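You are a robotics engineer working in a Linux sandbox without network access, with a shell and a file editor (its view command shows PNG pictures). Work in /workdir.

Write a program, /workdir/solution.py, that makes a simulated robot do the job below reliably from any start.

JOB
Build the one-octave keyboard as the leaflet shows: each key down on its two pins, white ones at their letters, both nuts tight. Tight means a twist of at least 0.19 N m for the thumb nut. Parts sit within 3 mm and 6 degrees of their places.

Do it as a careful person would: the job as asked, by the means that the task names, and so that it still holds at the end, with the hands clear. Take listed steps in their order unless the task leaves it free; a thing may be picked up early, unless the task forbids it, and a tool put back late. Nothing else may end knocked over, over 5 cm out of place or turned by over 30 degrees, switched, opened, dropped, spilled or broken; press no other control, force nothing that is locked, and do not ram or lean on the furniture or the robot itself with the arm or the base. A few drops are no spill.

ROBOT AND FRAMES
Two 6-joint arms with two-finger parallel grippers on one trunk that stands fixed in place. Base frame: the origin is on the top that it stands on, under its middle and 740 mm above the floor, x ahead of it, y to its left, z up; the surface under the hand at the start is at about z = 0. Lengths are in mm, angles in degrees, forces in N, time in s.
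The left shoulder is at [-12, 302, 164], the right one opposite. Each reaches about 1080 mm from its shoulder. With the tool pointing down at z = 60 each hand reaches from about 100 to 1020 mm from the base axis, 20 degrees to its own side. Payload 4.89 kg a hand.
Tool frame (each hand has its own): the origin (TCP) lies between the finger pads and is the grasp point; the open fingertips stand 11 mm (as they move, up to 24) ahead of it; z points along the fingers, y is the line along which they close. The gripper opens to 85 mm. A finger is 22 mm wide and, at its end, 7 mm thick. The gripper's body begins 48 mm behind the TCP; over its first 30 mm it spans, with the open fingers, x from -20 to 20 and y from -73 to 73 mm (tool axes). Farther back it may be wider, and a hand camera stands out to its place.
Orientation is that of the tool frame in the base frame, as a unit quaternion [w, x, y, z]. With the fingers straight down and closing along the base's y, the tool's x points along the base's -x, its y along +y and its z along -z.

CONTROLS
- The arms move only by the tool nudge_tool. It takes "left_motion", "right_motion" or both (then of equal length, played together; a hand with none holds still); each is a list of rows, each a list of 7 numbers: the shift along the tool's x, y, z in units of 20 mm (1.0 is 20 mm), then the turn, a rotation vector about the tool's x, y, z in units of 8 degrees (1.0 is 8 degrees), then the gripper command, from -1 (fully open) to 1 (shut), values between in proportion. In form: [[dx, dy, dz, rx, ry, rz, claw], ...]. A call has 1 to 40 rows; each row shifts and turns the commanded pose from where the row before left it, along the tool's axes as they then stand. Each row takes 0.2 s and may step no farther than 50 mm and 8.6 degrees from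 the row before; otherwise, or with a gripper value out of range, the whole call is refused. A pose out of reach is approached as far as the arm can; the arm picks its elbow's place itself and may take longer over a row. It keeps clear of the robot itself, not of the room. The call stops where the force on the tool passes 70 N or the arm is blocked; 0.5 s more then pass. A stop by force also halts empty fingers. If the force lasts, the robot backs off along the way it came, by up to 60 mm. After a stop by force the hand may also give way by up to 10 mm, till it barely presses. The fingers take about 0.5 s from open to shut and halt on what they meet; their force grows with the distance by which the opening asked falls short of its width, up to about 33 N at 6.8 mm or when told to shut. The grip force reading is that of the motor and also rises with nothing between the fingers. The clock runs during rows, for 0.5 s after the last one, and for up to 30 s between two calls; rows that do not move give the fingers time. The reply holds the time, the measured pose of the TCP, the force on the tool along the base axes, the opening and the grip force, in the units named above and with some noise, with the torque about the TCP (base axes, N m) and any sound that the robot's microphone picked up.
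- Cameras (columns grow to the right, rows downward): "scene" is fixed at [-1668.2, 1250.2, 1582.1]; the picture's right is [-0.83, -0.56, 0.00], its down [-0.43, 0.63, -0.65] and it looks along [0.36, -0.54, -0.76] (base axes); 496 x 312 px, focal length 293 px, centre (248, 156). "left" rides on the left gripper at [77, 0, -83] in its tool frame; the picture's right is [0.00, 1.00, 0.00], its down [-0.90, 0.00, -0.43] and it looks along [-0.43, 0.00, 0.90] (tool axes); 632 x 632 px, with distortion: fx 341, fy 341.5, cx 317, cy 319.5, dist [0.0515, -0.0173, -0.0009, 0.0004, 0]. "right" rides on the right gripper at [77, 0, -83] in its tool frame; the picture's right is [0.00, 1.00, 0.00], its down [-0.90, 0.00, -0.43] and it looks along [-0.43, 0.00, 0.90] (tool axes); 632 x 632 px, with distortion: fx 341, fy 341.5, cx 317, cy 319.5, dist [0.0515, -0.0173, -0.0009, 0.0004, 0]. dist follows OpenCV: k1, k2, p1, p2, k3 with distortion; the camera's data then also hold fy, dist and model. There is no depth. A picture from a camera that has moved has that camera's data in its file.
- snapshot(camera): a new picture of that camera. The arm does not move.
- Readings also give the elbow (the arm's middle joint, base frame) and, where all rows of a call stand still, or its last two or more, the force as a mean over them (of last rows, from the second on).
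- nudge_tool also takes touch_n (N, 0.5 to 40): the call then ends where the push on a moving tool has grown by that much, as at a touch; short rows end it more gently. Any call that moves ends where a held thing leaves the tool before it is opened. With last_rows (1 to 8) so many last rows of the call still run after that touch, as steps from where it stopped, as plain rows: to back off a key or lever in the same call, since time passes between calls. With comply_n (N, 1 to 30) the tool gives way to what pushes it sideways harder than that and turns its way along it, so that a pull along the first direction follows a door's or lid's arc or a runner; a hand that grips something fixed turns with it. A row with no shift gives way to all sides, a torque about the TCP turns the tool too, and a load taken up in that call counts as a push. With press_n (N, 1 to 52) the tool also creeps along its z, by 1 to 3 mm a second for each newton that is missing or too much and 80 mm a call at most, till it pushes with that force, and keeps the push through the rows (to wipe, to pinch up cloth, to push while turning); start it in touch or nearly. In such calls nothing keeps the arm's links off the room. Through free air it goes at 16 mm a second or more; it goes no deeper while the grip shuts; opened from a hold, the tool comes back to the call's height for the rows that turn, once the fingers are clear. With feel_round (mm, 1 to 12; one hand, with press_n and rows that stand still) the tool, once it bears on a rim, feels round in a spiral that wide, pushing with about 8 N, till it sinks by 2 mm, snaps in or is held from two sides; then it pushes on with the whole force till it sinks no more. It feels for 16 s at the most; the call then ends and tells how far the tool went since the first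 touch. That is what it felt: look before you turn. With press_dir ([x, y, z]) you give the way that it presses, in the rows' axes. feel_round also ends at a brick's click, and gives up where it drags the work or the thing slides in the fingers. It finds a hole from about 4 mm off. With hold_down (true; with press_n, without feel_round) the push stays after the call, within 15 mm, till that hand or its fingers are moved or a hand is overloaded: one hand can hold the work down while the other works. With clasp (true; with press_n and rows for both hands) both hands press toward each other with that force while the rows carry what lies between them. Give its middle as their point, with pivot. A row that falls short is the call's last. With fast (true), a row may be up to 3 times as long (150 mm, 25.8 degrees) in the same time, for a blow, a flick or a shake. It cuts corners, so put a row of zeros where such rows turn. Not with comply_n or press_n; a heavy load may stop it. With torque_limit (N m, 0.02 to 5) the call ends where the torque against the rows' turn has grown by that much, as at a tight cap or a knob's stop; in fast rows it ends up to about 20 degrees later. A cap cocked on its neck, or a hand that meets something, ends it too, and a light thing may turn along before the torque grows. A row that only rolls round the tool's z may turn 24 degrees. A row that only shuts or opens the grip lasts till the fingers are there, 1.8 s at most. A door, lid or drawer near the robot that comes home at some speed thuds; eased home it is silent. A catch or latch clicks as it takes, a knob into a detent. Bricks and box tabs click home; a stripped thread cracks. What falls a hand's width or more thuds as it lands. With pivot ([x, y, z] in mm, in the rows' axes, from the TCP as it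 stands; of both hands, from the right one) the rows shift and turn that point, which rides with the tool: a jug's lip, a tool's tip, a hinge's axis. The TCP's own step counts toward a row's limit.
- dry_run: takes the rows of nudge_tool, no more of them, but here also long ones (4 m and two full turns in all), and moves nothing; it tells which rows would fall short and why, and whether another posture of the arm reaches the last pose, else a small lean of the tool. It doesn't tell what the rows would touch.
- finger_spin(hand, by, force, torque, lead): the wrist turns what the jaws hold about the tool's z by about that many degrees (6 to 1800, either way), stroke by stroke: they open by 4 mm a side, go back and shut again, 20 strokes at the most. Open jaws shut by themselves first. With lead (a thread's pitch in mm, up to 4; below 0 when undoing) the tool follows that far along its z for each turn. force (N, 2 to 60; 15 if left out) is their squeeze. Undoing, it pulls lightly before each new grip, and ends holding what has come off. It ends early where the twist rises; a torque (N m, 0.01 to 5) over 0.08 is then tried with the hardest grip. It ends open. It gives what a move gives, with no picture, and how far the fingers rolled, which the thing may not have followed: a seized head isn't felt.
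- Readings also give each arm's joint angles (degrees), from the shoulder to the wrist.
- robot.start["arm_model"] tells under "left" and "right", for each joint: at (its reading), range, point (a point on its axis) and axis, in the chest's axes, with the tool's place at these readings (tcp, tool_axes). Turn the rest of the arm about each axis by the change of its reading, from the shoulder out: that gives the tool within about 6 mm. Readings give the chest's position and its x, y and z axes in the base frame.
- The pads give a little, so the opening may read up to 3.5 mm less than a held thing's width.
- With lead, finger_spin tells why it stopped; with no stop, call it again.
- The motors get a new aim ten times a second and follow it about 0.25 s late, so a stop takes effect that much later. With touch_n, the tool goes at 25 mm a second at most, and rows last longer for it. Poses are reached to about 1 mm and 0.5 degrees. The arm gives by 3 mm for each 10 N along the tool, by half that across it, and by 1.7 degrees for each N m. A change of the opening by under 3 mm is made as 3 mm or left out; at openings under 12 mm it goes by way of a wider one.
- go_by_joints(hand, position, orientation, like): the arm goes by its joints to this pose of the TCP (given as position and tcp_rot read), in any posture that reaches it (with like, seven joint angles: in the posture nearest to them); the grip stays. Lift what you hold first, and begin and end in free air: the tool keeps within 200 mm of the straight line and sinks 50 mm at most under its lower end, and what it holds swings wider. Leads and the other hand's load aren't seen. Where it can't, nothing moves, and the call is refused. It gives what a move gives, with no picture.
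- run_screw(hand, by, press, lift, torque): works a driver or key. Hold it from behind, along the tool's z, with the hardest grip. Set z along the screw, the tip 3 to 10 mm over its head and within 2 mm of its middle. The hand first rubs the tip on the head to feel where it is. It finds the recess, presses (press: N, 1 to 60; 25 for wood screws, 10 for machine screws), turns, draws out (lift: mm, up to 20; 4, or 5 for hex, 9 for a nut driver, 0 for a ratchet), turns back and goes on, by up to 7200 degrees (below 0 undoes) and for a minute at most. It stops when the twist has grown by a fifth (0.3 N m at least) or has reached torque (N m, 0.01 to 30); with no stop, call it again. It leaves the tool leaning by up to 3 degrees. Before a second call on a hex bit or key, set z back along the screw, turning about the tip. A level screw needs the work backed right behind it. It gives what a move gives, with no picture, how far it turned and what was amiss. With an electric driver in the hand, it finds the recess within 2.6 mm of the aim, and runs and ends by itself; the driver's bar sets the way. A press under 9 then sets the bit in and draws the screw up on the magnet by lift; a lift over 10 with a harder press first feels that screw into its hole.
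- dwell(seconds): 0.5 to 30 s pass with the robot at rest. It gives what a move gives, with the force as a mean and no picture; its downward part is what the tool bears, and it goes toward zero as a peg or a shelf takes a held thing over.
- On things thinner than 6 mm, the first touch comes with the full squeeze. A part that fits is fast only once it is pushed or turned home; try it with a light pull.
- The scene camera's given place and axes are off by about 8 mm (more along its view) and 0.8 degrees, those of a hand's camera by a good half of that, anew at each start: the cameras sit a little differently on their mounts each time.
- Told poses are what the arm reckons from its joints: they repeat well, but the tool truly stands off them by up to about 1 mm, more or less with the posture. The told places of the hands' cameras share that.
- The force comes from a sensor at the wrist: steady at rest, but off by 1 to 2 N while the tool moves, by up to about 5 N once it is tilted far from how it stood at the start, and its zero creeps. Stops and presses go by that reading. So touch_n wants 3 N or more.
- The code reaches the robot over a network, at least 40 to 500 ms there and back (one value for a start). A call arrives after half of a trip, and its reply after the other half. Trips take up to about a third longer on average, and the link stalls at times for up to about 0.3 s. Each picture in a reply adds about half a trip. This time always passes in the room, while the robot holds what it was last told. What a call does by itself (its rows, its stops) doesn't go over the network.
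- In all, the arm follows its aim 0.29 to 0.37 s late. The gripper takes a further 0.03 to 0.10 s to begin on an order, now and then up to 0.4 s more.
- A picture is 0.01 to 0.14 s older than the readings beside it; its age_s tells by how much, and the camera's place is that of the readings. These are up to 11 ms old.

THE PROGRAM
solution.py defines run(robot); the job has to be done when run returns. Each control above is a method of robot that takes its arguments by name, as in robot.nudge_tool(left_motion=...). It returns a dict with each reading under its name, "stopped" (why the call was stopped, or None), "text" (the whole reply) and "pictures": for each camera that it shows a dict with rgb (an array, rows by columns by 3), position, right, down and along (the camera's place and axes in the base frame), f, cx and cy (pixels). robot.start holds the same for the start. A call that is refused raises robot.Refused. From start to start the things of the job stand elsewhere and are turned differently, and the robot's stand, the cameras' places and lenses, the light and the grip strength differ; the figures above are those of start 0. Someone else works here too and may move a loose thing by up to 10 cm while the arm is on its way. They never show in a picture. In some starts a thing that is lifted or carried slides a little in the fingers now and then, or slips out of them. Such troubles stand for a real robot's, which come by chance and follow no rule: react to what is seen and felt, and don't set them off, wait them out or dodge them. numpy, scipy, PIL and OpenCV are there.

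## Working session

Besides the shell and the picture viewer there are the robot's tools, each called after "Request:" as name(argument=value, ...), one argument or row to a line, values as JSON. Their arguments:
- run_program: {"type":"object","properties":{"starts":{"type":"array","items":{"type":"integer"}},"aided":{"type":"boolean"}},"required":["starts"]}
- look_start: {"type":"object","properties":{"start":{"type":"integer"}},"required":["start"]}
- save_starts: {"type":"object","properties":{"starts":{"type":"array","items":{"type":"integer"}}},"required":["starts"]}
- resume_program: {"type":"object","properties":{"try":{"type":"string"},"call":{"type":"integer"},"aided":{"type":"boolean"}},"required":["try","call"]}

Start 0 reads:
time: 0.0
left_position: [559.4, -42.4, 328.5]
left_tcp_rot: [0.0, 0.0, 1.0, 0.0]
left_force: [0.0, 0.0, 0.0]
left_ft_torque: [0.0, 0.0, 0.0]
left_gripper_width: 85.1
left_gripper_force: 0.1
left_joint angles: [31.4, 24.4, 0.0, 62.7, 87.2, 90.0, 31.4]
left_elbow: [206.1, 321.7, 551.0]
right_position: [405.1, -388.1, 324.8]
right_tcp_rot: [0.0, 0.0, 1.0, 0.0]
right_force: [0.0, 0.0, 0.0]
right_ft_torque: [0.0, 0.0, 0.0]
right_gripper_width: 85.1
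right_gripper_force: 0.1
right_joint angles: [-17.5, -23.9, 0.0, 111.8, 87.9, 90.0, -17.5]
right_elbow: [-101.9, -362.0, 552.8]
chest position: [0.0, -0.2, 164.0]
chest axes: [[1.0, 0.0, 0.0], [0.0, 1.0, 0.0], [0.0, 0.0, 1.0]]
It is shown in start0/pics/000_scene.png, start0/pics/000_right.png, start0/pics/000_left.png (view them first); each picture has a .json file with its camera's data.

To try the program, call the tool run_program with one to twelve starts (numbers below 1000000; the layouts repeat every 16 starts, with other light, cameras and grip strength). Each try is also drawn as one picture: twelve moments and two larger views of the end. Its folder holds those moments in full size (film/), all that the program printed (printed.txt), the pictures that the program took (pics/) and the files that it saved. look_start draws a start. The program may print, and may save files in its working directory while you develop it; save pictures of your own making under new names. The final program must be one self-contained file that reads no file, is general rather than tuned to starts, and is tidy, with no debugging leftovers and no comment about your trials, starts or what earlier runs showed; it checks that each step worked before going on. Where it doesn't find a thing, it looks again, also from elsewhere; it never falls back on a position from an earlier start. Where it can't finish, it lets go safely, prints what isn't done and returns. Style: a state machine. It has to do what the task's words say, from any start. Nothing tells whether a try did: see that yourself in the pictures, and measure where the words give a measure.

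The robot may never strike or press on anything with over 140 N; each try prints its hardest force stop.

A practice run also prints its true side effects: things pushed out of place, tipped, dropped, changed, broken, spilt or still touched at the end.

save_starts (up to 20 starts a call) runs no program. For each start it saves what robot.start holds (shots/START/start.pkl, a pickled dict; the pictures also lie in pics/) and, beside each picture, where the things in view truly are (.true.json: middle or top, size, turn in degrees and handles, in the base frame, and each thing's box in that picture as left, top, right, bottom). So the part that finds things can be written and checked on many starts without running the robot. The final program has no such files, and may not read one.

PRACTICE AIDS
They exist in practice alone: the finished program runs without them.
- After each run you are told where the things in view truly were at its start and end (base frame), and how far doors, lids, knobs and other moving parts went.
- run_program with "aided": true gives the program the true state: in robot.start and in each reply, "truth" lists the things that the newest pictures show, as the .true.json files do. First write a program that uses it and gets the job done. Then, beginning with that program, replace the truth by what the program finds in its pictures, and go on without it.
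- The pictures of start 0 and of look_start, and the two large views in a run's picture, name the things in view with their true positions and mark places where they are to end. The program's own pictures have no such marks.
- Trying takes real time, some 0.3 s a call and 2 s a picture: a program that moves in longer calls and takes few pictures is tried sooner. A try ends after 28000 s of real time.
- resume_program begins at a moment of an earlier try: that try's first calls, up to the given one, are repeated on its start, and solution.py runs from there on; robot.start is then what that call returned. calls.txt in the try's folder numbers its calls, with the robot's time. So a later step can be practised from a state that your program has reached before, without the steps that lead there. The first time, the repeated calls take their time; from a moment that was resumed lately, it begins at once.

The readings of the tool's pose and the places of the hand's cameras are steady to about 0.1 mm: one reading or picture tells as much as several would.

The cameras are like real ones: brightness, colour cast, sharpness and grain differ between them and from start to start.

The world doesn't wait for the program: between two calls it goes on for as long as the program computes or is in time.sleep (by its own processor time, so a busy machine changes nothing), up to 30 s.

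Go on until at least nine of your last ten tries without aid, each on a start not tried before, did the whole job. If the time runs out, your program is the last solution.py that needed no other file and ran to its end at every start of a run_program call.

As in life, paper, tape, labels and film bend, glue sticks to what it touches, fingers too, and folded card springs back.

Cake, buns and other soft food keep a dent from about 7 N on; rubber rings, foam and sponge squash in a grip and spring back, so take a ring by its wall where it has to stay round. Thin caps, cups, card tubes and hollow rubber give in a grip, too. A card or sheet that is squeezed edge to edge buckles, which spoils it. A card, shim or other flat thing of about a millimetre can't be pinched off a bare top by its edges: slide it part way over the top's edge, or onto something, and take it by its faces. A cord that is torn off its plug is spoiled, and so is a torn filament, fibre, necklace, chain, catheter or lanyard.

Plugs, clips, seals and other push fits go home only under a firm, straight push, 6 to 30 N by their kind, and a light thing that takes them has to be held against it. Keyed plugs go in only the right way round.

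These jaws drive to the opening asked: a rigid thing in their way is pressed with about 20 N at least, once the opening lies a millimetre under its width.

```bash
cd /workdir; ls -laR . | head -50; cat start0/pics/*.json; nproc; free -g; python3 -c "import cv2, scipy, numpy, sys; print(cv2.__version__, scipy.__version__, numpy.__version__, sys.version)"; pip list 2>/dev/null
```

```text
.:
total 16
drwxr-xr-x  4 agent agent 4096 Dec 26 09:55 .
drwxr-xr-x 22 root  root  4096 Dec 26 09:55 ..
drwxr-xr-x  2 agent agent 4096 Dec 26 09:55 pics
drwxr-xr-x  3 agent agent 4096 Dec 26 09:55 start0

./pics:
total 8
drwxr-xr-x 2 agent agent 4096 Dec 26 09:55 .
drwxr-xr-x 4 agent agent 4096 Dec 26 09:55 ..

./start0:
total 12
drwxr-xr-x 3 agent agent 4096 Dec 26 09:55 .
drwxr-xr-x 4 agent agent 4096 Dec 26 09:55 ..
drwxr-xr-x 2 agent agent 4096 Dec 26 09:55 pics

./start0/pics:
total 1296
drwxr-xr-x 2 agent agent   4096 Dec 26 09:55 .
drwxr-xr-x 3 agent agent   4096 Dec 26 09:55 ..
-rw-r--r-- 1 agent agent    267 Jan  1  1970 000_left.json
-rw-r--r-- 1 agent agent 540255 Jan  1  1970 000_left.png
-rw-r--r-- 1 agent agent    272 Jan  1  1970 000_right.json
-rw-r--r-- 1 agent agent 506561 Jan  1  1970 000_right.png
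-rw-r--r-- 1 agent agent    199 Jan  1  1970 000_scene.json
-rw-r--r-- 1 agent agent 254343 Jan  1  1970 000_scene.png
{"position": [482.3, -42.6, 410.5], "right": [-0.001, 1.0, 0.0], "down": [0.9021, 0.0009, 0.4313], "along": [0.4313, 0.0004, -0.9021], "f": 341.0, "cx": 317.0, "cy": 319.5, "fy": 341.5, "dist": [0.0515, -0.0173, -0.0009, 0.0004, 0], "model": "radial", "age_s": 0.025}{"position": [327.6, -387.7, 407.7], "right": [-0.0012, 1.0, 0.0008], "down": [0.9026, 0.0008, 0.4306], "along": [0.4306, 0.0013, -0.9026], "f": 341.0, "cx": 317.0, "cy": 319.5, "fy": 341.5, "dist": [0.0515, -0.0173, -0.0009, 0.0004, 0], "model": "radial", "age_s": 0.028}{"position": [-1668.2, 1250.2, 1582.1], "right": [-0.8279, -0.5609, 0.0], "down": [-0.4274, 0.6309, -0.6475], "along": [0.3632, -0.5361, -0.762], "f": 293.4, "cx": 248.0, "cy": 156.0, "age_s": 0.078}2
               total        used        free      shared  buff/cache   available
Mem:               3           0           3           0           0           3
Swap:              0           0           0
4.12.0 1.16.1 2.3.5 3.13.15 (main, Aug  5 2026, 12:25:43) [GCC 15.3.0]
```

View /workdir/start0/pics/000_scene.png

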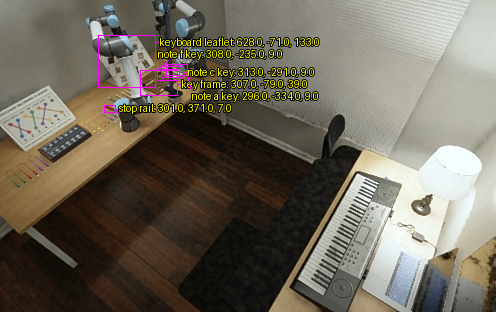

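View /workdir/start0/pics/000_left.png

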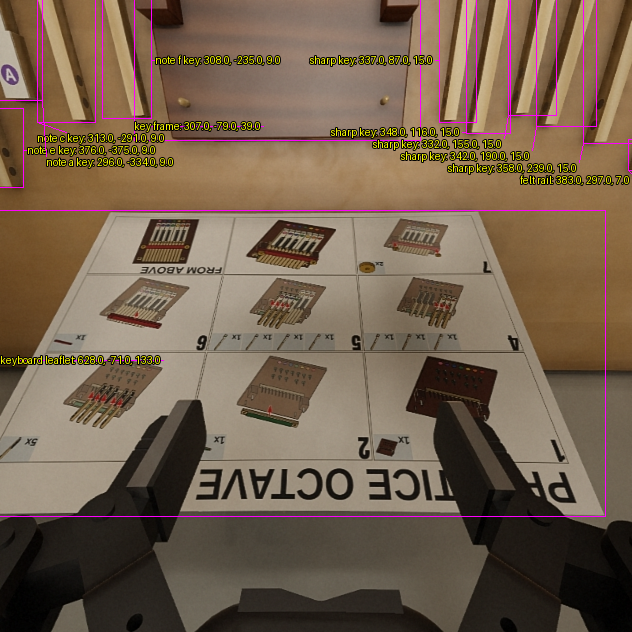

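View /workdir/start0/pics/000_right.png

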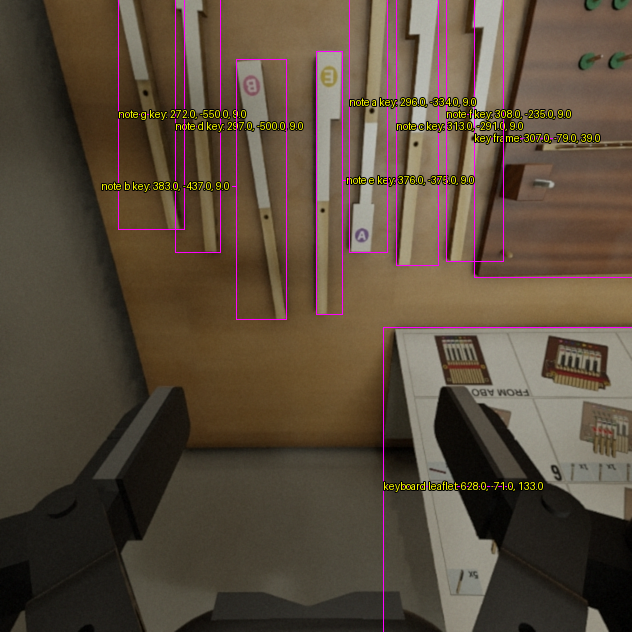

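Request:
save_starts(
  starts=[0,1,2,3,4,5,6,7,8,9,10,11,12,13,14,15],
)

```text
shots/0: start.pkl, pics/000_scene.true.json, pics/000_right.true.json, pics/000_left.true.json
shots/1: start.pkl, pics/000_scene.true.json, pics/000_right.true.json, pics/000_left.true.json
shots/2: start.pkl, pics/000_scene.true.json, pics/000_right.true.json, pics/000_left.true.json
shots/3: start.pkl, pics/000_scene.true.json, pics/000_right.true.json, pics/000_left.true.json
shots/4: start.pkl, pics/000_scene.true.json, pics/000_right.true.json, pics/000_left.true.json
shots/5: start.pkl, pics/000_scene.true.json, pics/000_right.true.json, pics/000_left.true.json
shots/6: start.pkl, pics/000_scene.true.json, pics/000_right.true.json, pics/000_left.true.json
shots/7: start.pkl, pics/000_scene.true.json, pics/000_right.true.json, pics/000_left.true.json
shots/8: start.pkl, pics/000_scene.true.json, pics/000_right.true.json, pics/000_left.true.json
shots/9: start.pkl, pics/000_scene.true.json, pics/000_right.true.json, pics/000_left.true.json
shots/10: start.pkl, pics/000_scene.true.json, pics/000_right.true.json, pics/000_left.true.json
shots/11: start.pkl, pics/000_scene.true.json, pics/000_right.true.json, pics/000_left.true.json
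shots/12: start.pkl, pics/000_scene.true.json, pics/000_right.true.json, pics/000_left.true.json
shots/13: start.pkl, pics/000_scene.true.json, pics/000_right.true.json, pics/000_left.true.json
shots/14: start.pkl, pics/000_scene.true.json, pics/000_right.true.json, pics/000_left.true.json
shots/15: start.pkl, pics/000_scene.true.json, pics/000_right.true.json, pics/000_left.true.json
```

Request:
look_start(
  start=1,
)

```text
time: 0.0
left_position: [387.2, -34.7, 337.9]
left_tcp_rot: [0.0, 0.0, 1.0, 0.0]
left_force: [0.0, 0.0, 0.0]
left_ft_torque: [0.0, 0.0, 0.0]
left_gripper_width: 85.1
left_gripper_force: 0.0
left_joint angles: [40.4, 7.0, 0.0, 83.9, 90.9, 90.0, 40.4]
left_elbow: [95.1, 381.0, 586.1]
right_position: [155.1, -669.6, 324.7]
right_tcp_rot: [0.0, 0.0, 1.0, 0.0]
right_force: [0.0, 0.0, 0.0]
right_ft_torque: [0.0, 0.0, 0.0]
right_gripper_width: 85.1
right_gripper_force: 0.1
right_joint angles: [-99.3, -37.0, 0.0, 117.7, 80.7, 90.0, -99.3]
right_elbow: [108.0, -168.9, 503.1]
chest position: [-0.0, -0.0, 163.8]
chest axes: [[1.0, 0.0, 0.0], [0.0, 1.0, 0.0], [0.0, 0.0, 1.0]]
pictures: runs/002_start1/pics/000_scene.png, runs/002_start1/pics/000_right.png, runs/002_start1/pics/000_left.png
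```

```bash
cd /workdir; ls -R shots/0 runs; for c in scene left right; do echo == $c; cat shots/0/pics/000_$c.true.json; echo; done; python3 -c "
import pickle
d=pickle.load(open('shots/0/start.pkl','rb'))
for k,v in d.items():
    if k=='pictures':
        for c,p in v.items(): print(c,{a:(b if a!='rgb' else b.shape) for a,b in p.items()})
    else: print(k,repr(v))
"
```

```text
runs:
002_start1

runs/002_start1:
pics

runs/002_start1/pics:
000_left.json
000_left.png
000_right.json
000_right.png
000_scene.json
000_scene.png

shots/0:
pics
start.pkl

shots/0/pics:
000_left.json
000_left.png
000_left.true.json
000_right.json
000_right.png
000_right.true.json
000_scene.json
000_scene.png
000_scene.true.json
== scene
{"time_s": 0.0, "things": [{"name": "key frame", "centre": [307.0, -79.0, 39.0], "size": [236.0, 300.0, 77.0], "yaw": -89.0, "tilt": 0, "foot_top_z": [0.0, 77.0], "box": [140, 70, 177, 95]}, {"name": "note c key", "centre": [313.0, -291.0, 9.0], "size": [22.0, 262.0, 18.0], "yaw": -89.0, "tilt": 0, "foot_top_z": [0.0, 18.0], "box": [161, 66, 183, 77]}, {"name": "sharp key", "centre": [337.0, 87.0, 15.0], "size": [12.0, 208.0, 29.0], "yaw": -90.0, "tilt": 0, "foot_top_z": [0.0, 29.0]}, {"name": "note d key", "centre": [297.0, -500.0, 9.0], "size": [22.0, 262.0, 18.0], "yaw": -93.0, "tilt": 0, "foot_top_z": [0.0, 18.0]}, {"name": "sharp key", "centre": [348.0, 116.0, 15.0], "size": [12.0, 208.0, 29.0], "yaw": -90.0, "tilt": 0, "foot_top_z": [0.0, 29.0]}, {"name": "note e key", "centre": [376.0, -375.0, 9.0], "size": [22.0, 262.0, 18.0], "yaw": -90.0, "tilt": 0, "foot_top_z": [0.0, 18.0]}, {"name": "note f key", "centre": [308.0, -235.0, 9.0], "size": [22.0, 262.0, 18.0], "yaw": -87.0, "tilt": 0, "foot_top_z": [0.0, 18.0], "box": [157, 69, 179, 80]}, {"name":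 "sharp key", "centre": [332.0, 155.0, 15.0], "size": [12.0, 208.0, 29.0], "yaw": -90.0, "tilt": 0, "foot_top_z": [0.0, 29.0]}, {"name": "note g key", "centre": [272.0, -550.0, 9.0], "size": [22.0, 262.0, 18.0], "yaw": -89.0, "tilt": 0, "foot_top_z": [0.0, 18.0]}, {"name": "sharp key", "centre": [342.0, 190.0, 15.0], "size": [12.0, 208.0, 29.0], "yaw": -92.0, "tilt": 0, "foot_top_z": [0.0, 29.0]}, {"name": "note a key", "centre": [296.0, -334.0, 9.0], "size": [22.0, 262.0, 18.0], "yaw": 90.0, "tilt": 0, "foot_top_z": [0.0, 18.0], "box": [166, 64, 187, 75]}, {"name": "sharp key", "centre": [358.0, 239.0, 15.0], "size": [12.0, 208.0, 29.0], "yaw": -89.0, "tilt": 0, "foot_top_z": [0.0, 29.0]}, {"name": "note b key", "centre": [383.0, -437.0, 9.0], "size": [22.0, 262.0, 18.0], "yaw": -85.0, "tilt": 0, "foot_top_z": [0.0, 18.0]}, {"name": "felt rail", "centre": [383.0, 297.0, 7.0], "size": [212.0, 18.0, 14.0], "yaw": -179.0, "tilt": 0, "foot_top_z": [0.0, 14.0]}, {"name": "stop rail", "centre": [301.0, 371.0, 7.0], "size": [228.0, 22.0, 14.0], "yaw": -174.0, "tilt": 0, "foot_top_z": [0.0, 14.0], "box": [104, 105, 115, 112]}, {"name": "keyboard leaflet", "centre": [628.0, -71.0, 133.0], "size": [420.0, 193.0, 265.0], "yaw": -90.0, "tilt": 0, "foot_top_z": [0.0, 265.0], "box": [98, 35, 155, 87]}]}
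== left
{"time_s": 0.0, "things": [{"name": "key frame", "centre": [307.0, -79.0, 39.0], "size": [236.0, 300.0, 77.0], "yaw": -89.0, "tilt": 0, "foot_top_z": [0.0, 77.0], "box": [134, -3, 420, 140]}, {"name": "note c key", "centre": [313.0, -291.0, 9.0], "size": [22.0, 262.0, 18.0], "yaw": -89.0, "tilt": 0, "foot_top_z": [0.0, 18.0], "box": [37, -4, 95, 122]}, {"name": "sharp key", "centre": [337.0, 87.0, 15.0], "size": [12.0, 208.0, 29.0], "yaw": -90.0, "tilt": 0, "foot_top_z": [0.0, 29.0], "box": [439, -3, 476, 122]}, {"name": "note d key", "centre": [297.0, -500.0, 9.0], "size": [22.0, 262.0, 18.0], "yaw": -93.0, "tilt": 0, "foot_top_z": [0.0, 18.0]}, {"name": "sharp key", "centre": [348.0, 116.0, 15.0], "size": [12.0, 208.0, 29.0], "yaw": -90.0, "tilt": 0, "foot_top_z": [0.0, 29.0], "box": [466, -3, 510, 133]}, {"name": "note e key", "centre": [376.0, -375.0, 9.0], "size": [22.0, 262.0, 18.0], "yaw": -90.0, "tilt": 0, "foot_top_z": [0.0, 18.0], "box": [-5, 108, 23, 187]}, {"name": "note f key", "centre": [308.0, -235.0, 9.0], "size": [22.0, 262.0, 18.0], "yaw": -87.0, "tilt": 0, "foot_top_z": [0.0, 18.0], "box": [102, -3, 151, 118]}, {"name": "sharp key", "centre": [332.0, 155.0, 15.0], "size": [12.0, 208.0, 29.0], "yaw": -90.0, "tilt": 0, "foot_top_z": [0.0, 29.0], "box": [508, -4, 556, 115]}, {"name": "note g key", "centre": [272.0, -550.0, 9.0], "size": [22.0, 262.0, 18.0], "yaw": -89.0, "tilt": 0, "foot_top_z": [0.0, 18.0]}, {"name": "sharp key", "centre": [342.0, 190.0, 15.0], "size": [12.0, 208.0, 29.0], "yaw": -92.0, "tilt": 0, "foot_top_z": [0.0, 29.0], "box": [536, -4, 596, 126]}, {"name": "note a key", "centre": [296.0, -334.0, 9.0], "size": [22.0, 262.0, 18.0], "yaw": 90.0, "tilt": 0, "foot_top_z": [0.0, 18.0], "box": [-5, -4, 42, 100]}, {"name": "sharp key",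 "centre": [358.0, 239.0, 15.0], "size": [12.0, 208.0, 29.0], "yaw": -89.0, "tilt": 0, "foot_top_z": [0.0, 29.0], "box": [583, -4, 640, 143]}, {"name": "note b key", "centre": [383.0, -437.0, 9.0], "size": [22.0, 262.0, 18.0], "yaw": -85.0, "tilt": 0, "foot_top_z": [0.0, 18.0]}, {"name": "felt rail", "centre": [383.0, 297.0, 7.0], "size": [212.0, 18.0, 14.0], "yaw": -179.0, "tilt": 0, "foot_top_z": [0.0, 14.0], "box": [628, 139, 639, 170]}, {"name": "stop rail", "centre": [301.0, 371.0, 7.0], "size": [228.0, 22.0, 14.0], "yaw": -174.0, "tilt": 0, "foot_top_z": [0.0, 14.0]}, {"name": "keyboard leaflet", "centre": [628.0, -71.0, 133.0], "size": [420.0, 193.0, 265.0], "yaw": -90.0, "tilt": 0, "foot_top_z": [0.0, 265.0], "box": [-4, 210, 605, 516]}]}
== right
{"time_s": 0.0, "things": [{"name": "key frame", "centre": [307.0, -79.0, 39.0], "size": [236.0, 300.0, 77.0], "yaw": -89.0, "tilt": 0, "foot_top_z": [0.0, 77.0], "box": [474, -4, 640, 277]}, {"name": "note c key", "centre": [313.0, -291.0, 9.0], "size": [22.0, 262.0, 18.0], "yaw": -89.0, "tilt": 0, "foot_top_z": [0.0, 18.0], "box": [396, -2, 438, 265]}, {"name": "sharp key", "centre": [337.0, 87.0, 15.0], "size": [12.0, 208.0, 29.0], "yaw": -90.0, "tilt": 0, "foot_top_z": [0.0, 29.0]}, {"name": "note d key", "centre": [297.0, -500.0, 9.0], "size": [22.0, 262.0, 18.0], "yaw": -93.0, "tilt": 0, "foot_top_z": [0.0, 18.0], "box": [175, -2, 220, 252]}, {"name": "sharp key", "centre": [348.0, 116.0, 15.0], "size": [12.0, 208.0, 29.0], "yaw": -90.0, "tilt": 0, "foot_top_z": [0.0, 29.0]}, {"name": "note e key", "centre": [376.0, -375.0, 9.0], "size": [22.0, 262.0, 18.0], "yaw": -90.0, "tilt": 0, "foot_top_z": [0.0, 18.0], "box": [316, 51, 342, 314]}, {"name": "note f key", "centre": [308.0, -235.0, 9.0], "size": [22.0, 262.0,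 18.0], "yaw": -87.0, "tilt": 0, "foot_top_z": [0.0, 18.0], "box": [446, -3, 503, 261]}, {"name": "sharp key", "centre": [332.0, 155.0, 15.0], "size": [12.0, 208.0, 29.0], "yaw": -90.0, "tilt": 0, "foot_top_z": [0.0, 29.0]}, {"name": "note g key", "centre": [272.0, -550.0, 9.0], "size": [22.0, 262.0, 18.0], "yaw": -89.0, "tilt": 0, "foot_top_z": [0.0, 18.0], "box": [118, -3, 184, 229]}, {"name": "sharp key", "centre": [342.0, 190.0, 15.0], "size": [12.0, 208.0, 29.0], "yaw": -92.0, "tilt": 0, "foot_top_z": [0.0, 29.0]}, {"name": "note a key", "centre": [296.0, -334.0, 9.0], "size": [22.0, 262.0, 18.0], "yaw": 90.0, "tilt": 0, "foot_top_z": [0.0, 18.0], "box": [349, -2, 387, 252]}, {"name": "sharp key", "centre": [358.0, 239.0, 15.0], "size": [12.0, 208.0, 29.0], "yaw": -89.0, "tilt": 0, "foot_top_z": [0.0, 29.0]}, {"name": "note b key", "centre": [383.0, -437.0, 9.0], "size": [22.0, 262.0, 18.0], "yaw": -85.0, "tilt": 0, "foot_top_z": [0.0, 18.0], "box": [236, 59, 286, 319]}, {"name": "felt rail", "centre": [383.0, 297.0, 7.0], "size": [212.0, 18.0, 14.0], "yaw": -179.0, "tilt": 0, "foot_top_z": [0.0, 14.0]}, {"name": "stop rail", "centre": [301.0, 371.0, 7.0], "size": [228.0, 22.0, 14.0], "yaw": -174.0, "tilt": 0, "foot_top_z": [0.0, 14.0]}, {"name": "keyboard leaflet", "centre": [628.0, -71.0, 133.0], "size": [420.0, 193.0, 265.0], "yaw": -90.0, "tilt": 0, "foot_top_z": [0.0, 265.0], "box": [383, 327, 639, 641]}]}
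stopped None
text 'time: 0.0\nleft_position: [559.4, -42.4, 328.5]\nleft_tcp_rot: [0.0, 0.0, 1.0, 0.0]\nleft_force: [0.0, 0.0, 0.0]\nleft_ft_torque: [0.0, 0.0, 0.0]\nleft_gripper_width: 85.1\nleft_gripper_force: 0.1\nleft_joint angles: [31.4, 24.4, 0.0, 62.7, 87.2, 90.0, 31.4]\nleft_elbow: [206.1, 321.7, 551.0]\nright_position: [405.1, -388.1, 324.8]\nright_tcp_rot: [0.0, 0.0, 1.0, 0.0]\nright_force: [0.0, 0.0, 0.0]\nright_ft_torque: [0.0, 0.0, 0.0]\nright_gripper_width: 85.1\nright_gripper_force: 0.1\nright_joint angles: [-17.5, -23.9, 0.0, 111.8, 87.9, 90.0, -17.5]\nright_elbow: [-101.9, -362.0, 552.8]\nchest position: [0.0, -0.2, 164.0]\nchest axes: [[1.0, 0.0, 0.0], [0.0, 1.0, 0.0], [0.0, 0.0, 1.0]]'
time 0.0
left_position [559.4, -42.4, 328.5]
left_tcp_rot [0.0, 0.0, 1.0, 0.0]
left_force [0.0, 0.0, 0.0]
left_ft_torque [0.0, 0.0, 0.0]
left_gripper_width 85.1
left_gripper_force 0.1
left_joint angles [31.4, 24.4, 0.0, 62.7, 87.2, 90.0, 31.4]
left_elbow [206.1, 321.7, 551.0]
right_position [405.1, -388.1, 324.8]
right_tcp_rot [0.0, 0.0, 1.0, 0.0]
right_force [0.0, 0.0, 0.0]
right_ft_torque [0.0, 0.0, 0.0]
right_gripper_width 85.1
right_gripper_force 0.1
right_joint angles [-17.5, -23.9, 0.0, 111.8, 87.9, 90.0, -17.5]
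right_elbow [-101.9, -362.0, 552.8]
chest position [0.0, -0.2, 164.0]
chest axes [[1.0, 0.0, 0.0], [0.0, 1.0, 0.0], [0.0, 0.0, 1.0]]
scene {'position': array([-1668.2,  1250.2,  1582.1]), 'right': array([-0.8279, -0.5609,  0.    ]), 'down': array([-0.4274,  0.6309, -0.6475]), 'along': array([ 0.3632, -0.5361, -0.762 ]), 'f': 293.4, 'cx': 248.0, 'cy': 156.0, 'age_s': 0.078, 'rgb': (312, 496, 3)}
right {'position': array([ 327.6, -387.7,  407.7]), 'right': array([-1.2e-03,  1.0e+00,  8.0e-04]), 'down': array([9.026e-01, 8.000e-04, 4.306e-01]), 'along': array([ 0.4306,  0.0013, -0.9026]), 'f': 341.0, 'cx': 317.0, 'cy': 319.5, 'fy': 341.5, 'dist': array([ 0.0515, -0.0173, -0.0009,  0.0004,  0.    ]), 'model': 'radial', 'age_s': 0.028, 'rgb': (632, 632, 3)}
left {'position': array([482.3, -42.6, 410.5]), 'right': array([-0.001,  1.   ,  0.   ]), 'down': array([9.021e-01, 9.000e-04, 4.313e-01]), 'along': array([ 4.313e-01,  4.000e-04, -9.021e-01]), 'f': 341.0, 'cx': 317.0, 'cy': 319.5, 'fy': 341.5, 'dist': array([ 0.0515, -0.0173, -0.0009,  0.0004,  0.    ]), 'model': 'radial', 'age_s': 0.025, 'rgb': (632, 632, 3)}
arm_model {'left': {'at': [31.43, 24.4, 0.0, 62.74, 87.19, 89.99, 31.42], 'range': [[-170.0, 170.0], [-95.0, 112.0], [0.0, 0.0], [2.0, 164.0], [-66.0, 273.0], [-170.0, 170.0], [-175.0, 175.0]], 'point': [[60.0, 420.0, 0.0], [-12.0, 302.2, 0.0], [-12.0, 302.2, 0.0], [206.2, 322.5, 387.1], [540.3, 118.3, 406.6], [474.0, 10.0, 406.6], [559.4, -42.2, 306.7]], 'axis': [[0.0, 0.0, -1.0], [0.5214, 0.8533, 0.0], [0.0, 0.0, 0.0], [0.5214, 0.8533, 0.0], [-0.5214, -0.8533, 0.0], [0.8533, -0.5214, 0.0008], [-0.0006, 0.0005, 1.0]], 'slides': [False, False, False, False, False, False, False], 'tcp': [559.5, -42.3, 164.6], 'tool_axes': [[-1.0, 0.0001, -0.0006], [0.0001, 1.0, -0.0005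], [0.0006, -0.0005, -1.0]]}, 'right': {'at': [-17.49, -23.87, 0.0, 111.81, 87.91, 89.99, -17.49], 'range': [[-170.0, 170.0], [-95.0, 112.0], [0.0, 0.0], [2.0, 164.0], [-66.0, 273.0], [-170.0, 170.0], [-175.0, 175.0]], 'point': [[60.0, -420.0, 0.0], [101.5, -288.4, 0.0], [101.5, -288.4, 0.0], [-101.9, -361.6, 388.7], [271.7, -479.4, 402.8], [309.9, -358.3, 402.8], [405.2, -388.3, 302.7]], 'axis': [[0.0, 0.0, 1.0], [0.3006, 0.9537, 0.0], [0.0, 0.0, 0.0], [0.3006, 0.9537, 0.0], [-0.3006, -0.9537, 0.0], [-0.9538, 0.3006, 0.0005], [-0.0004, 0.0004, -1.0]], 'slides': [False, False, False, False, False, False, False], 'tcp': [405.2, -388.2, 160.7], 'tool_axes': [[-1.0, 0.0001, 0.0004], [0.0001, 1.0, 0.0004], [-0.0004, 0.0004, -1.0]]}}
```

View /workdir/runs/002_start1/pics/000_left.png

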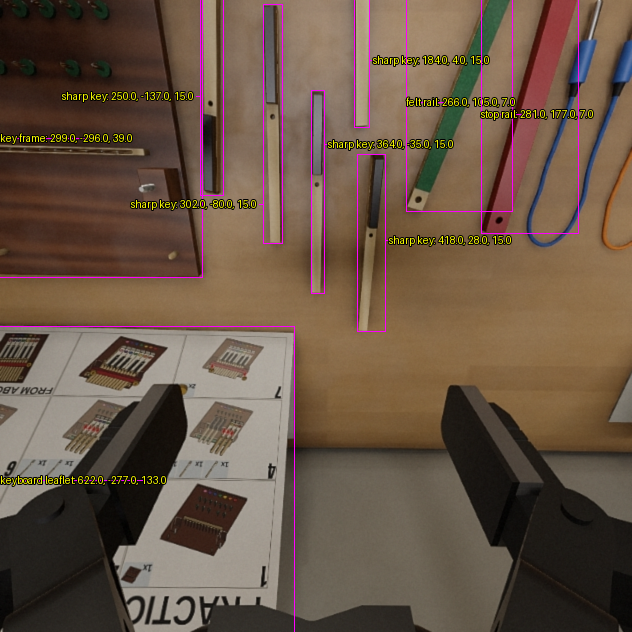

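View /workdir/runs/002_start1/pics/000_right.png

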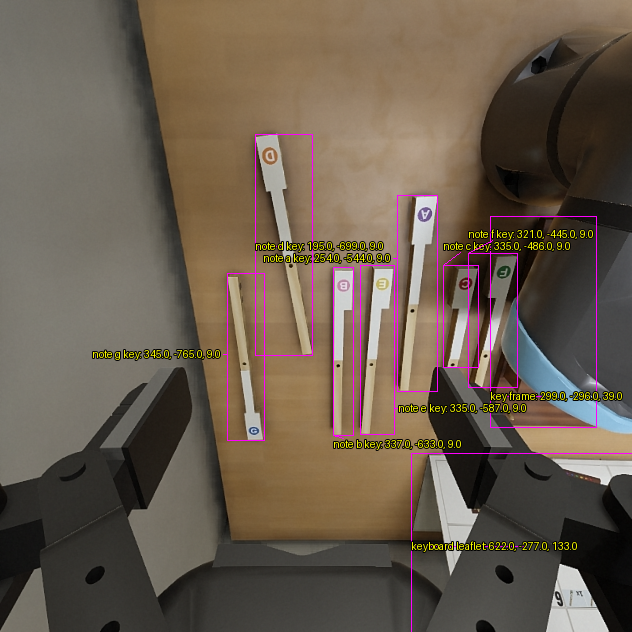

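```bash
cd /workdir; python3 -c "
import json,pickle
for s in range(16):
    d=pickle.load(open(f'shots/{s}/start.pkl','rb'))
    print('== start',s,'L',d['left_position'],'R',d['right_position'],d['chest position'], d['left_joint angles'], d['right_joint angles'])
    seen={}
    for c in ['scene','left','right']:
        for t in json.load(open(f'shots/{s}/pics/000_{c}.true.json'))['things']:
            seen[(t['name'],tuple(t['centre']))]=t
    for k,t in sorted(seen.items(),key=lambda kv:kv[1]['centre'][1]):
        extra={a:b for a,b in t.items() if a not in('name','centre','size','yaw','tilt','foot_top_z','box')}
        print('  ',t['name'],[int(x) for x in t['centre']],int(t['yaw']), t['size'] if s<2 else '',extra or '',end=';')
    print()
"
```

```text
== start 0 L [559.4, -42.4, 328.5] R [405.1, -388.1, 324.8] [0.0, -0.2, 164.0] [31.4, 24.4, 0.0, 62.7, 87.2, 90.0, 31.4] [-17.5, -23.9, 0.0, 111.8, 87.9, 90.0, -17.5]
   note g key [272, -550, 9] -89 [22.0, 262.0, 18.0] ;   note d key [297, -500, 9] -93 [22.0, 262.0, 18.0] ;   note b key [383, -437, 9] -85 [22.0, 262.0, 18.0] ;   note e key [376, -375, 9] -90 [22.0, 262.0, 18.0] ;   note a key [296, -334, 9] 90 [22.0, 262.0, 18.0] ;   note c key [313, -291, 9] -89 [22.0, 262.0, 18.0] ;   note f key [308, -235, 9] -87 [22.0, 262.0, 18.0] ;   key frame [307, -79, 39] -89 [236.0, 300.0, 77.0] ;   keyboard leaflet [628, -71, 133] -90 [420.0, 193.0, 265.0] ;   sharp key [337, 87, 15] -90 [12.0, 208.0, 29.0] ;   sharp key [348, 116, 15] -90 [12.0, 208.0, 29.0] ;   sharp key [332, 155, 15] -90 [12.0, 208.0, 29.0] ;   sharp key [342, 190, 15] -92 [12.0, 208.0, 29.0] ;   sharp key [358, 239, 15] -89 [12.0, 208.0, 29.0] ;   felt rail [383, 297, 7] -179 [212.0, 18.0, 14.0] ;   stop rail [301, 371, 7] -174 [228.0, 22.0, 14.0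] ;
== start 1 L [387.2, -34.7, 337.9] R [155.1, -669.6, 324.7] [-0.0, -0.0, 163.8] [40.4, 7.0, 0.0, 83.9, 90.9, 90.0, 40.4] [-99.3, -37.0, 0.0, 117.7, 80.7, 90.0, -99.3]
   note g key [345, -765, 9] 91 [22.0, 262.0, 18.0] ;   note d key [195, -699, 9] -82 [22.0, 262.0, 18.0] ;   note b key [337, -633, 9] -89 [22.0, 262.0, 18.0] ;   note e key [335, -587, 9] -90 [22.0, 262.0, 18.0] ;   note a key [254, -544, 9] -88 [22.0, 262.0, 18.0] ;   note c key [335, -486, 9] -90 [22.0, 262.0, 18.0] ;   note f key [321, -445, 9] -90 [22.0, 262.0, 18.0] ;   key frame [299, -296, 39] -90 [236.0, 300.0, 77.0] ;   keyboard leaflet [622, -277, 133] -91 [420.0, 193.0, 265.0] ;   sharp key [250, -137, 15] 83 [12.0, 208.0, 29.0] ;   sharp key [302, -80, 15] -92 [12.0, 208.0, 29.0] ;   sharp key [364, -35, 15] -90 [12.0, 208.0, 29.0] ;   sharp key [184, 4, 15] -87 [12.0, 208.0, 29.0] ;   sharp key [418, 28, 15] -91 [12.0, 208.0, 29.0] ;   felt rail [266, 105, 7] 164 [212.0, 18.0, 14.0] ;   stop rail [281, 177, 7] -3 [228.0, 22.0, 14.0] ;
== start 2 L [465.2, -93.0, 298.4] R [145.3, -661.9, 297.8] [-0.1, 0.2, 164.0] [39.9, 20.5, 0.0, 72.7, 93.2, 90.1, 39.7] [-102.1, -39.5, 0.0, 122.5, 82.9, 90.0, -102.1]
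   note g key [234, -775, 9] -91  ;   note d key [210, -718, 9] -96  ;   note b key [341, -625, 9] -91  ;   note e key [321, -585, 9] -90  ;   note a key [321, -538, 9] -90  ;   note c key [293, -485, 9] -91  ;   note f key [321, -445, 9] -90  ;   key frame [288, -288, 39] -89  ;   keyboard leaflet [632, -173, 133] -89  ;   sharp key [294, -122, 15] -89  ;   sharp key [284, -85, 15] -94  ;   sharp key [366, -43, 15] -92  ;   sharp key [386, -4, 15] -91  ;   sharp key [366, 42, 15] -93  ;   felt rail [284, 93, 7] 179  ;   stop rail [285, 151, 7] 11  ;
== start 3 L [384.1, -56.8, 350.0] R [156.8, -671.7, 272.1] [0.0, 0.0, 163.8] [42.4, 9.3, 0.0, 79.4, 88.7, 90.0, 42.4] [-98.6, -37.4, 0.0, 125.6, 88.3, 90.0, -98.6]
   note g key [345, -671, 9] -80  ;   note d key [300, -595, 9] -90  ;   note b key [267, -542, 9] -89  ;   note e key [322, -485, 9] -88  ;   note a key [321, -438, 9] -90  ;   note c key [330, -399, 9] -91  ;   note f key [313, -344, 9] -90  ;   keyboard leaflet [622, -197, 133] -89  ;   key frame [350, -190, 39] -88  ;   sharp key [304, -20, 15] -83  ;   sharp key [360, 27, 15] -87  ;   sharp key [348, 57, 15] -90  ;   sharp key [366, 101, 15] -91  ;   sharp key [350, 137, 15] -89  ;   felt rail [251, 190, 7] -177  ;   stop rail [398, 266, 7] -177  ;
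== start 4 L [386.3, -36.8, 330.5] R [361.4, -507.0, 309.1] [0.0, -0.1, 164.1] [40.5, 7.2, 0.0, 84.7, 91.9, 89.7, 40.8] [-41.3, -29.2, 0.0, 116.8, 87.5, 90.0, -41.3]
   note g key [219, -570, 9] -99  ;   note d key [304, -494, 9] -89  ;   note b key [319, -447, 9] -93  ;   note e key [345, -386, 9] -87  ;   note a key [377, -337, 9] -90  ;   note c key [322, -291, 9] -88  ;   note f key [321, -245, 9] -90  ;   key frame [351, -95, 39] -90  ;   sharp key [354, 64, 15] -95  ;   sharp key [364, 122, 15] -90  ;   thumb nut [213, 135, 7] 180  ;   sharp key [348, 157, 15] -90  ;   sharp key [384, 198, 15] -88  ;   sharp key [305, 246, 15] -93  ;   felt rail [351, 298, 7] 175  ;   stop rail [305, 363, 7] 3  ;
== start 5 L [466.1, -90.6, 318.3] R [143.6, -661.4, 360.0] [-0.1, 0.2, 164.1] [39.6, 20.1, 0.0, 70.2, 90.4, 90.0, 39.6] [-102.4, -37.8, 0.0, 112.7, 74.9, 90.0, -102.4]
   note g key [359, -660, 9] -87  ;   note d key [314, -607, 9] -86  ;   note b key [321, -535, 9] -90  ;   note e key [371, -494, 9] 88  ;   note a key [386, -448, 9] -91  ;   note c key [415, -397, 9] -90  ;   note f key [344, -347, 9] -85  ;   key frame [318, -183, 39] -89  ;   keyboard leaflet [606, -150, 133] -89  ;   sharp key [345, -29, 15] -87  ;   sharp key [358, 18, 15] -94  ;   sharp key [333, 53, 15] -90  ;   sharp key [401, 94, 15] -88  ;   sharp key [271, 138, 15] -87  ;   felt rail [354, 204, 7] -179  ;   stop rail [207, 254, 7] 178  ;
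== start 6 L [556.3, 70.6, 270.2] R [392.5, -400.8, 359.4] [0.0, 0.2, 164.0] [22.4, 14.3, 0.0, 85.0, 99.3, 90.0, 22.4] [-20.4, -25.5, 0.0, 107.6, 82.0, 90.0, -20.4]
   note g key [399, -505, 9] 92  ;   note d key [322, -450, 9] -87  ;   note b key [379, -392, 9] -87  ;   note e key [326, -333, 9] -87  ;   note a key [321, -288, 9] -90  ;   note c key [273, -240, 9] -89  ;   note f key [259, -184, 9] -86  ;   keyboard leaflet [615, -54, 133] -89  ;   key frame [349, -26, 39] -90  ;   sharp key [381, 131, 15] -93  ;   sharp key [333, 211, 15] -93  ;   sharp key [348, 248, 15] -90  ;   sharp key [246, 281, 15] 93  ;   felt rail [231, 362, 7] -3  ;   stop rail [264, 410, 7] 179  ;
== start 7 L [474.9, -9.4, 284.1] R [357.4, -490.5, 353.8] [-0.0, -0.1, 164.0] [33.0, 12.8, 0.0, 84.9, 97.5, 89.9, 33.0] [-39.3, -30.0, 0.0, 110.6, 80.7, 90.0, -39.3]
   note g key [454, -870, 9] -79  ;   note d key [316, -792, 9] -89  ;   note b key [207, -737, 9] -89  ;   note e key [321, -686, 9] -92  ;   note a key [331, -636, 9] -92  ;   note c key [280, -586, 9] -91  ;   note f key [321, -545, 9] -90  ;   key frame [348, -384, 39] -83  ;   sharp key [348, -225, 15] -90  ;   sharp key [347, -191, 15] 91  ;   sharp key [373, -146, 15] -86  ;   sharp key [442, -101, 15] -85  ;   sharp key [354, -54, 15] -94  ;   felt rail [369, 2, 7] 177  ;   stop rail [161, 56, 7] 3  ;Traceback (most recent call last):
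  File "<string>", line 12, in <module>
    print('  ',t['name'],[int(x) for x in t['centre']],int(t['yaw']), t['size'] if s<2 else '',extra or '',end=';')
                                                           ~^^^^^^^
KeyError: 'yaw'
```

```bash
cd /workdir; mkdir -p v; python3 -c "
import cv2,numpy as np
for c in ['left','right']:
    ims=[cv2.resize(cv2.imread(f'shots/{s}/pics/000_{c}.png'),(420,420),interpolation=cv2.INTER_AREA) for s in range(16)]
    cv2.imwrite(f'v/all_{c}.png',np.vstack([np.hstack(ims[i*4:i*4+4]) for i in range(4)]))
ims=[cv2.imread(f'shots/{s}/pics/000_scene.png') for s in range(16)]
ims=[cv2.resize(i,(496,312)) for i in ims]
cv2.imwrite('v/all_scene.png',np.vstack([np.hstack(ims[i*4:i*4+4]) for i in range(4)]))
im=cv2.imread('shots/0/pics/000_left.png')[200:520]
cv2.imwrite('v/leaf.png',cv2.resize(im[::-1,::-1],None,fx=2.8,fy=2.8,interpolation=cv2.INTER_CUBIC))
"
```

```text
(no output)
```

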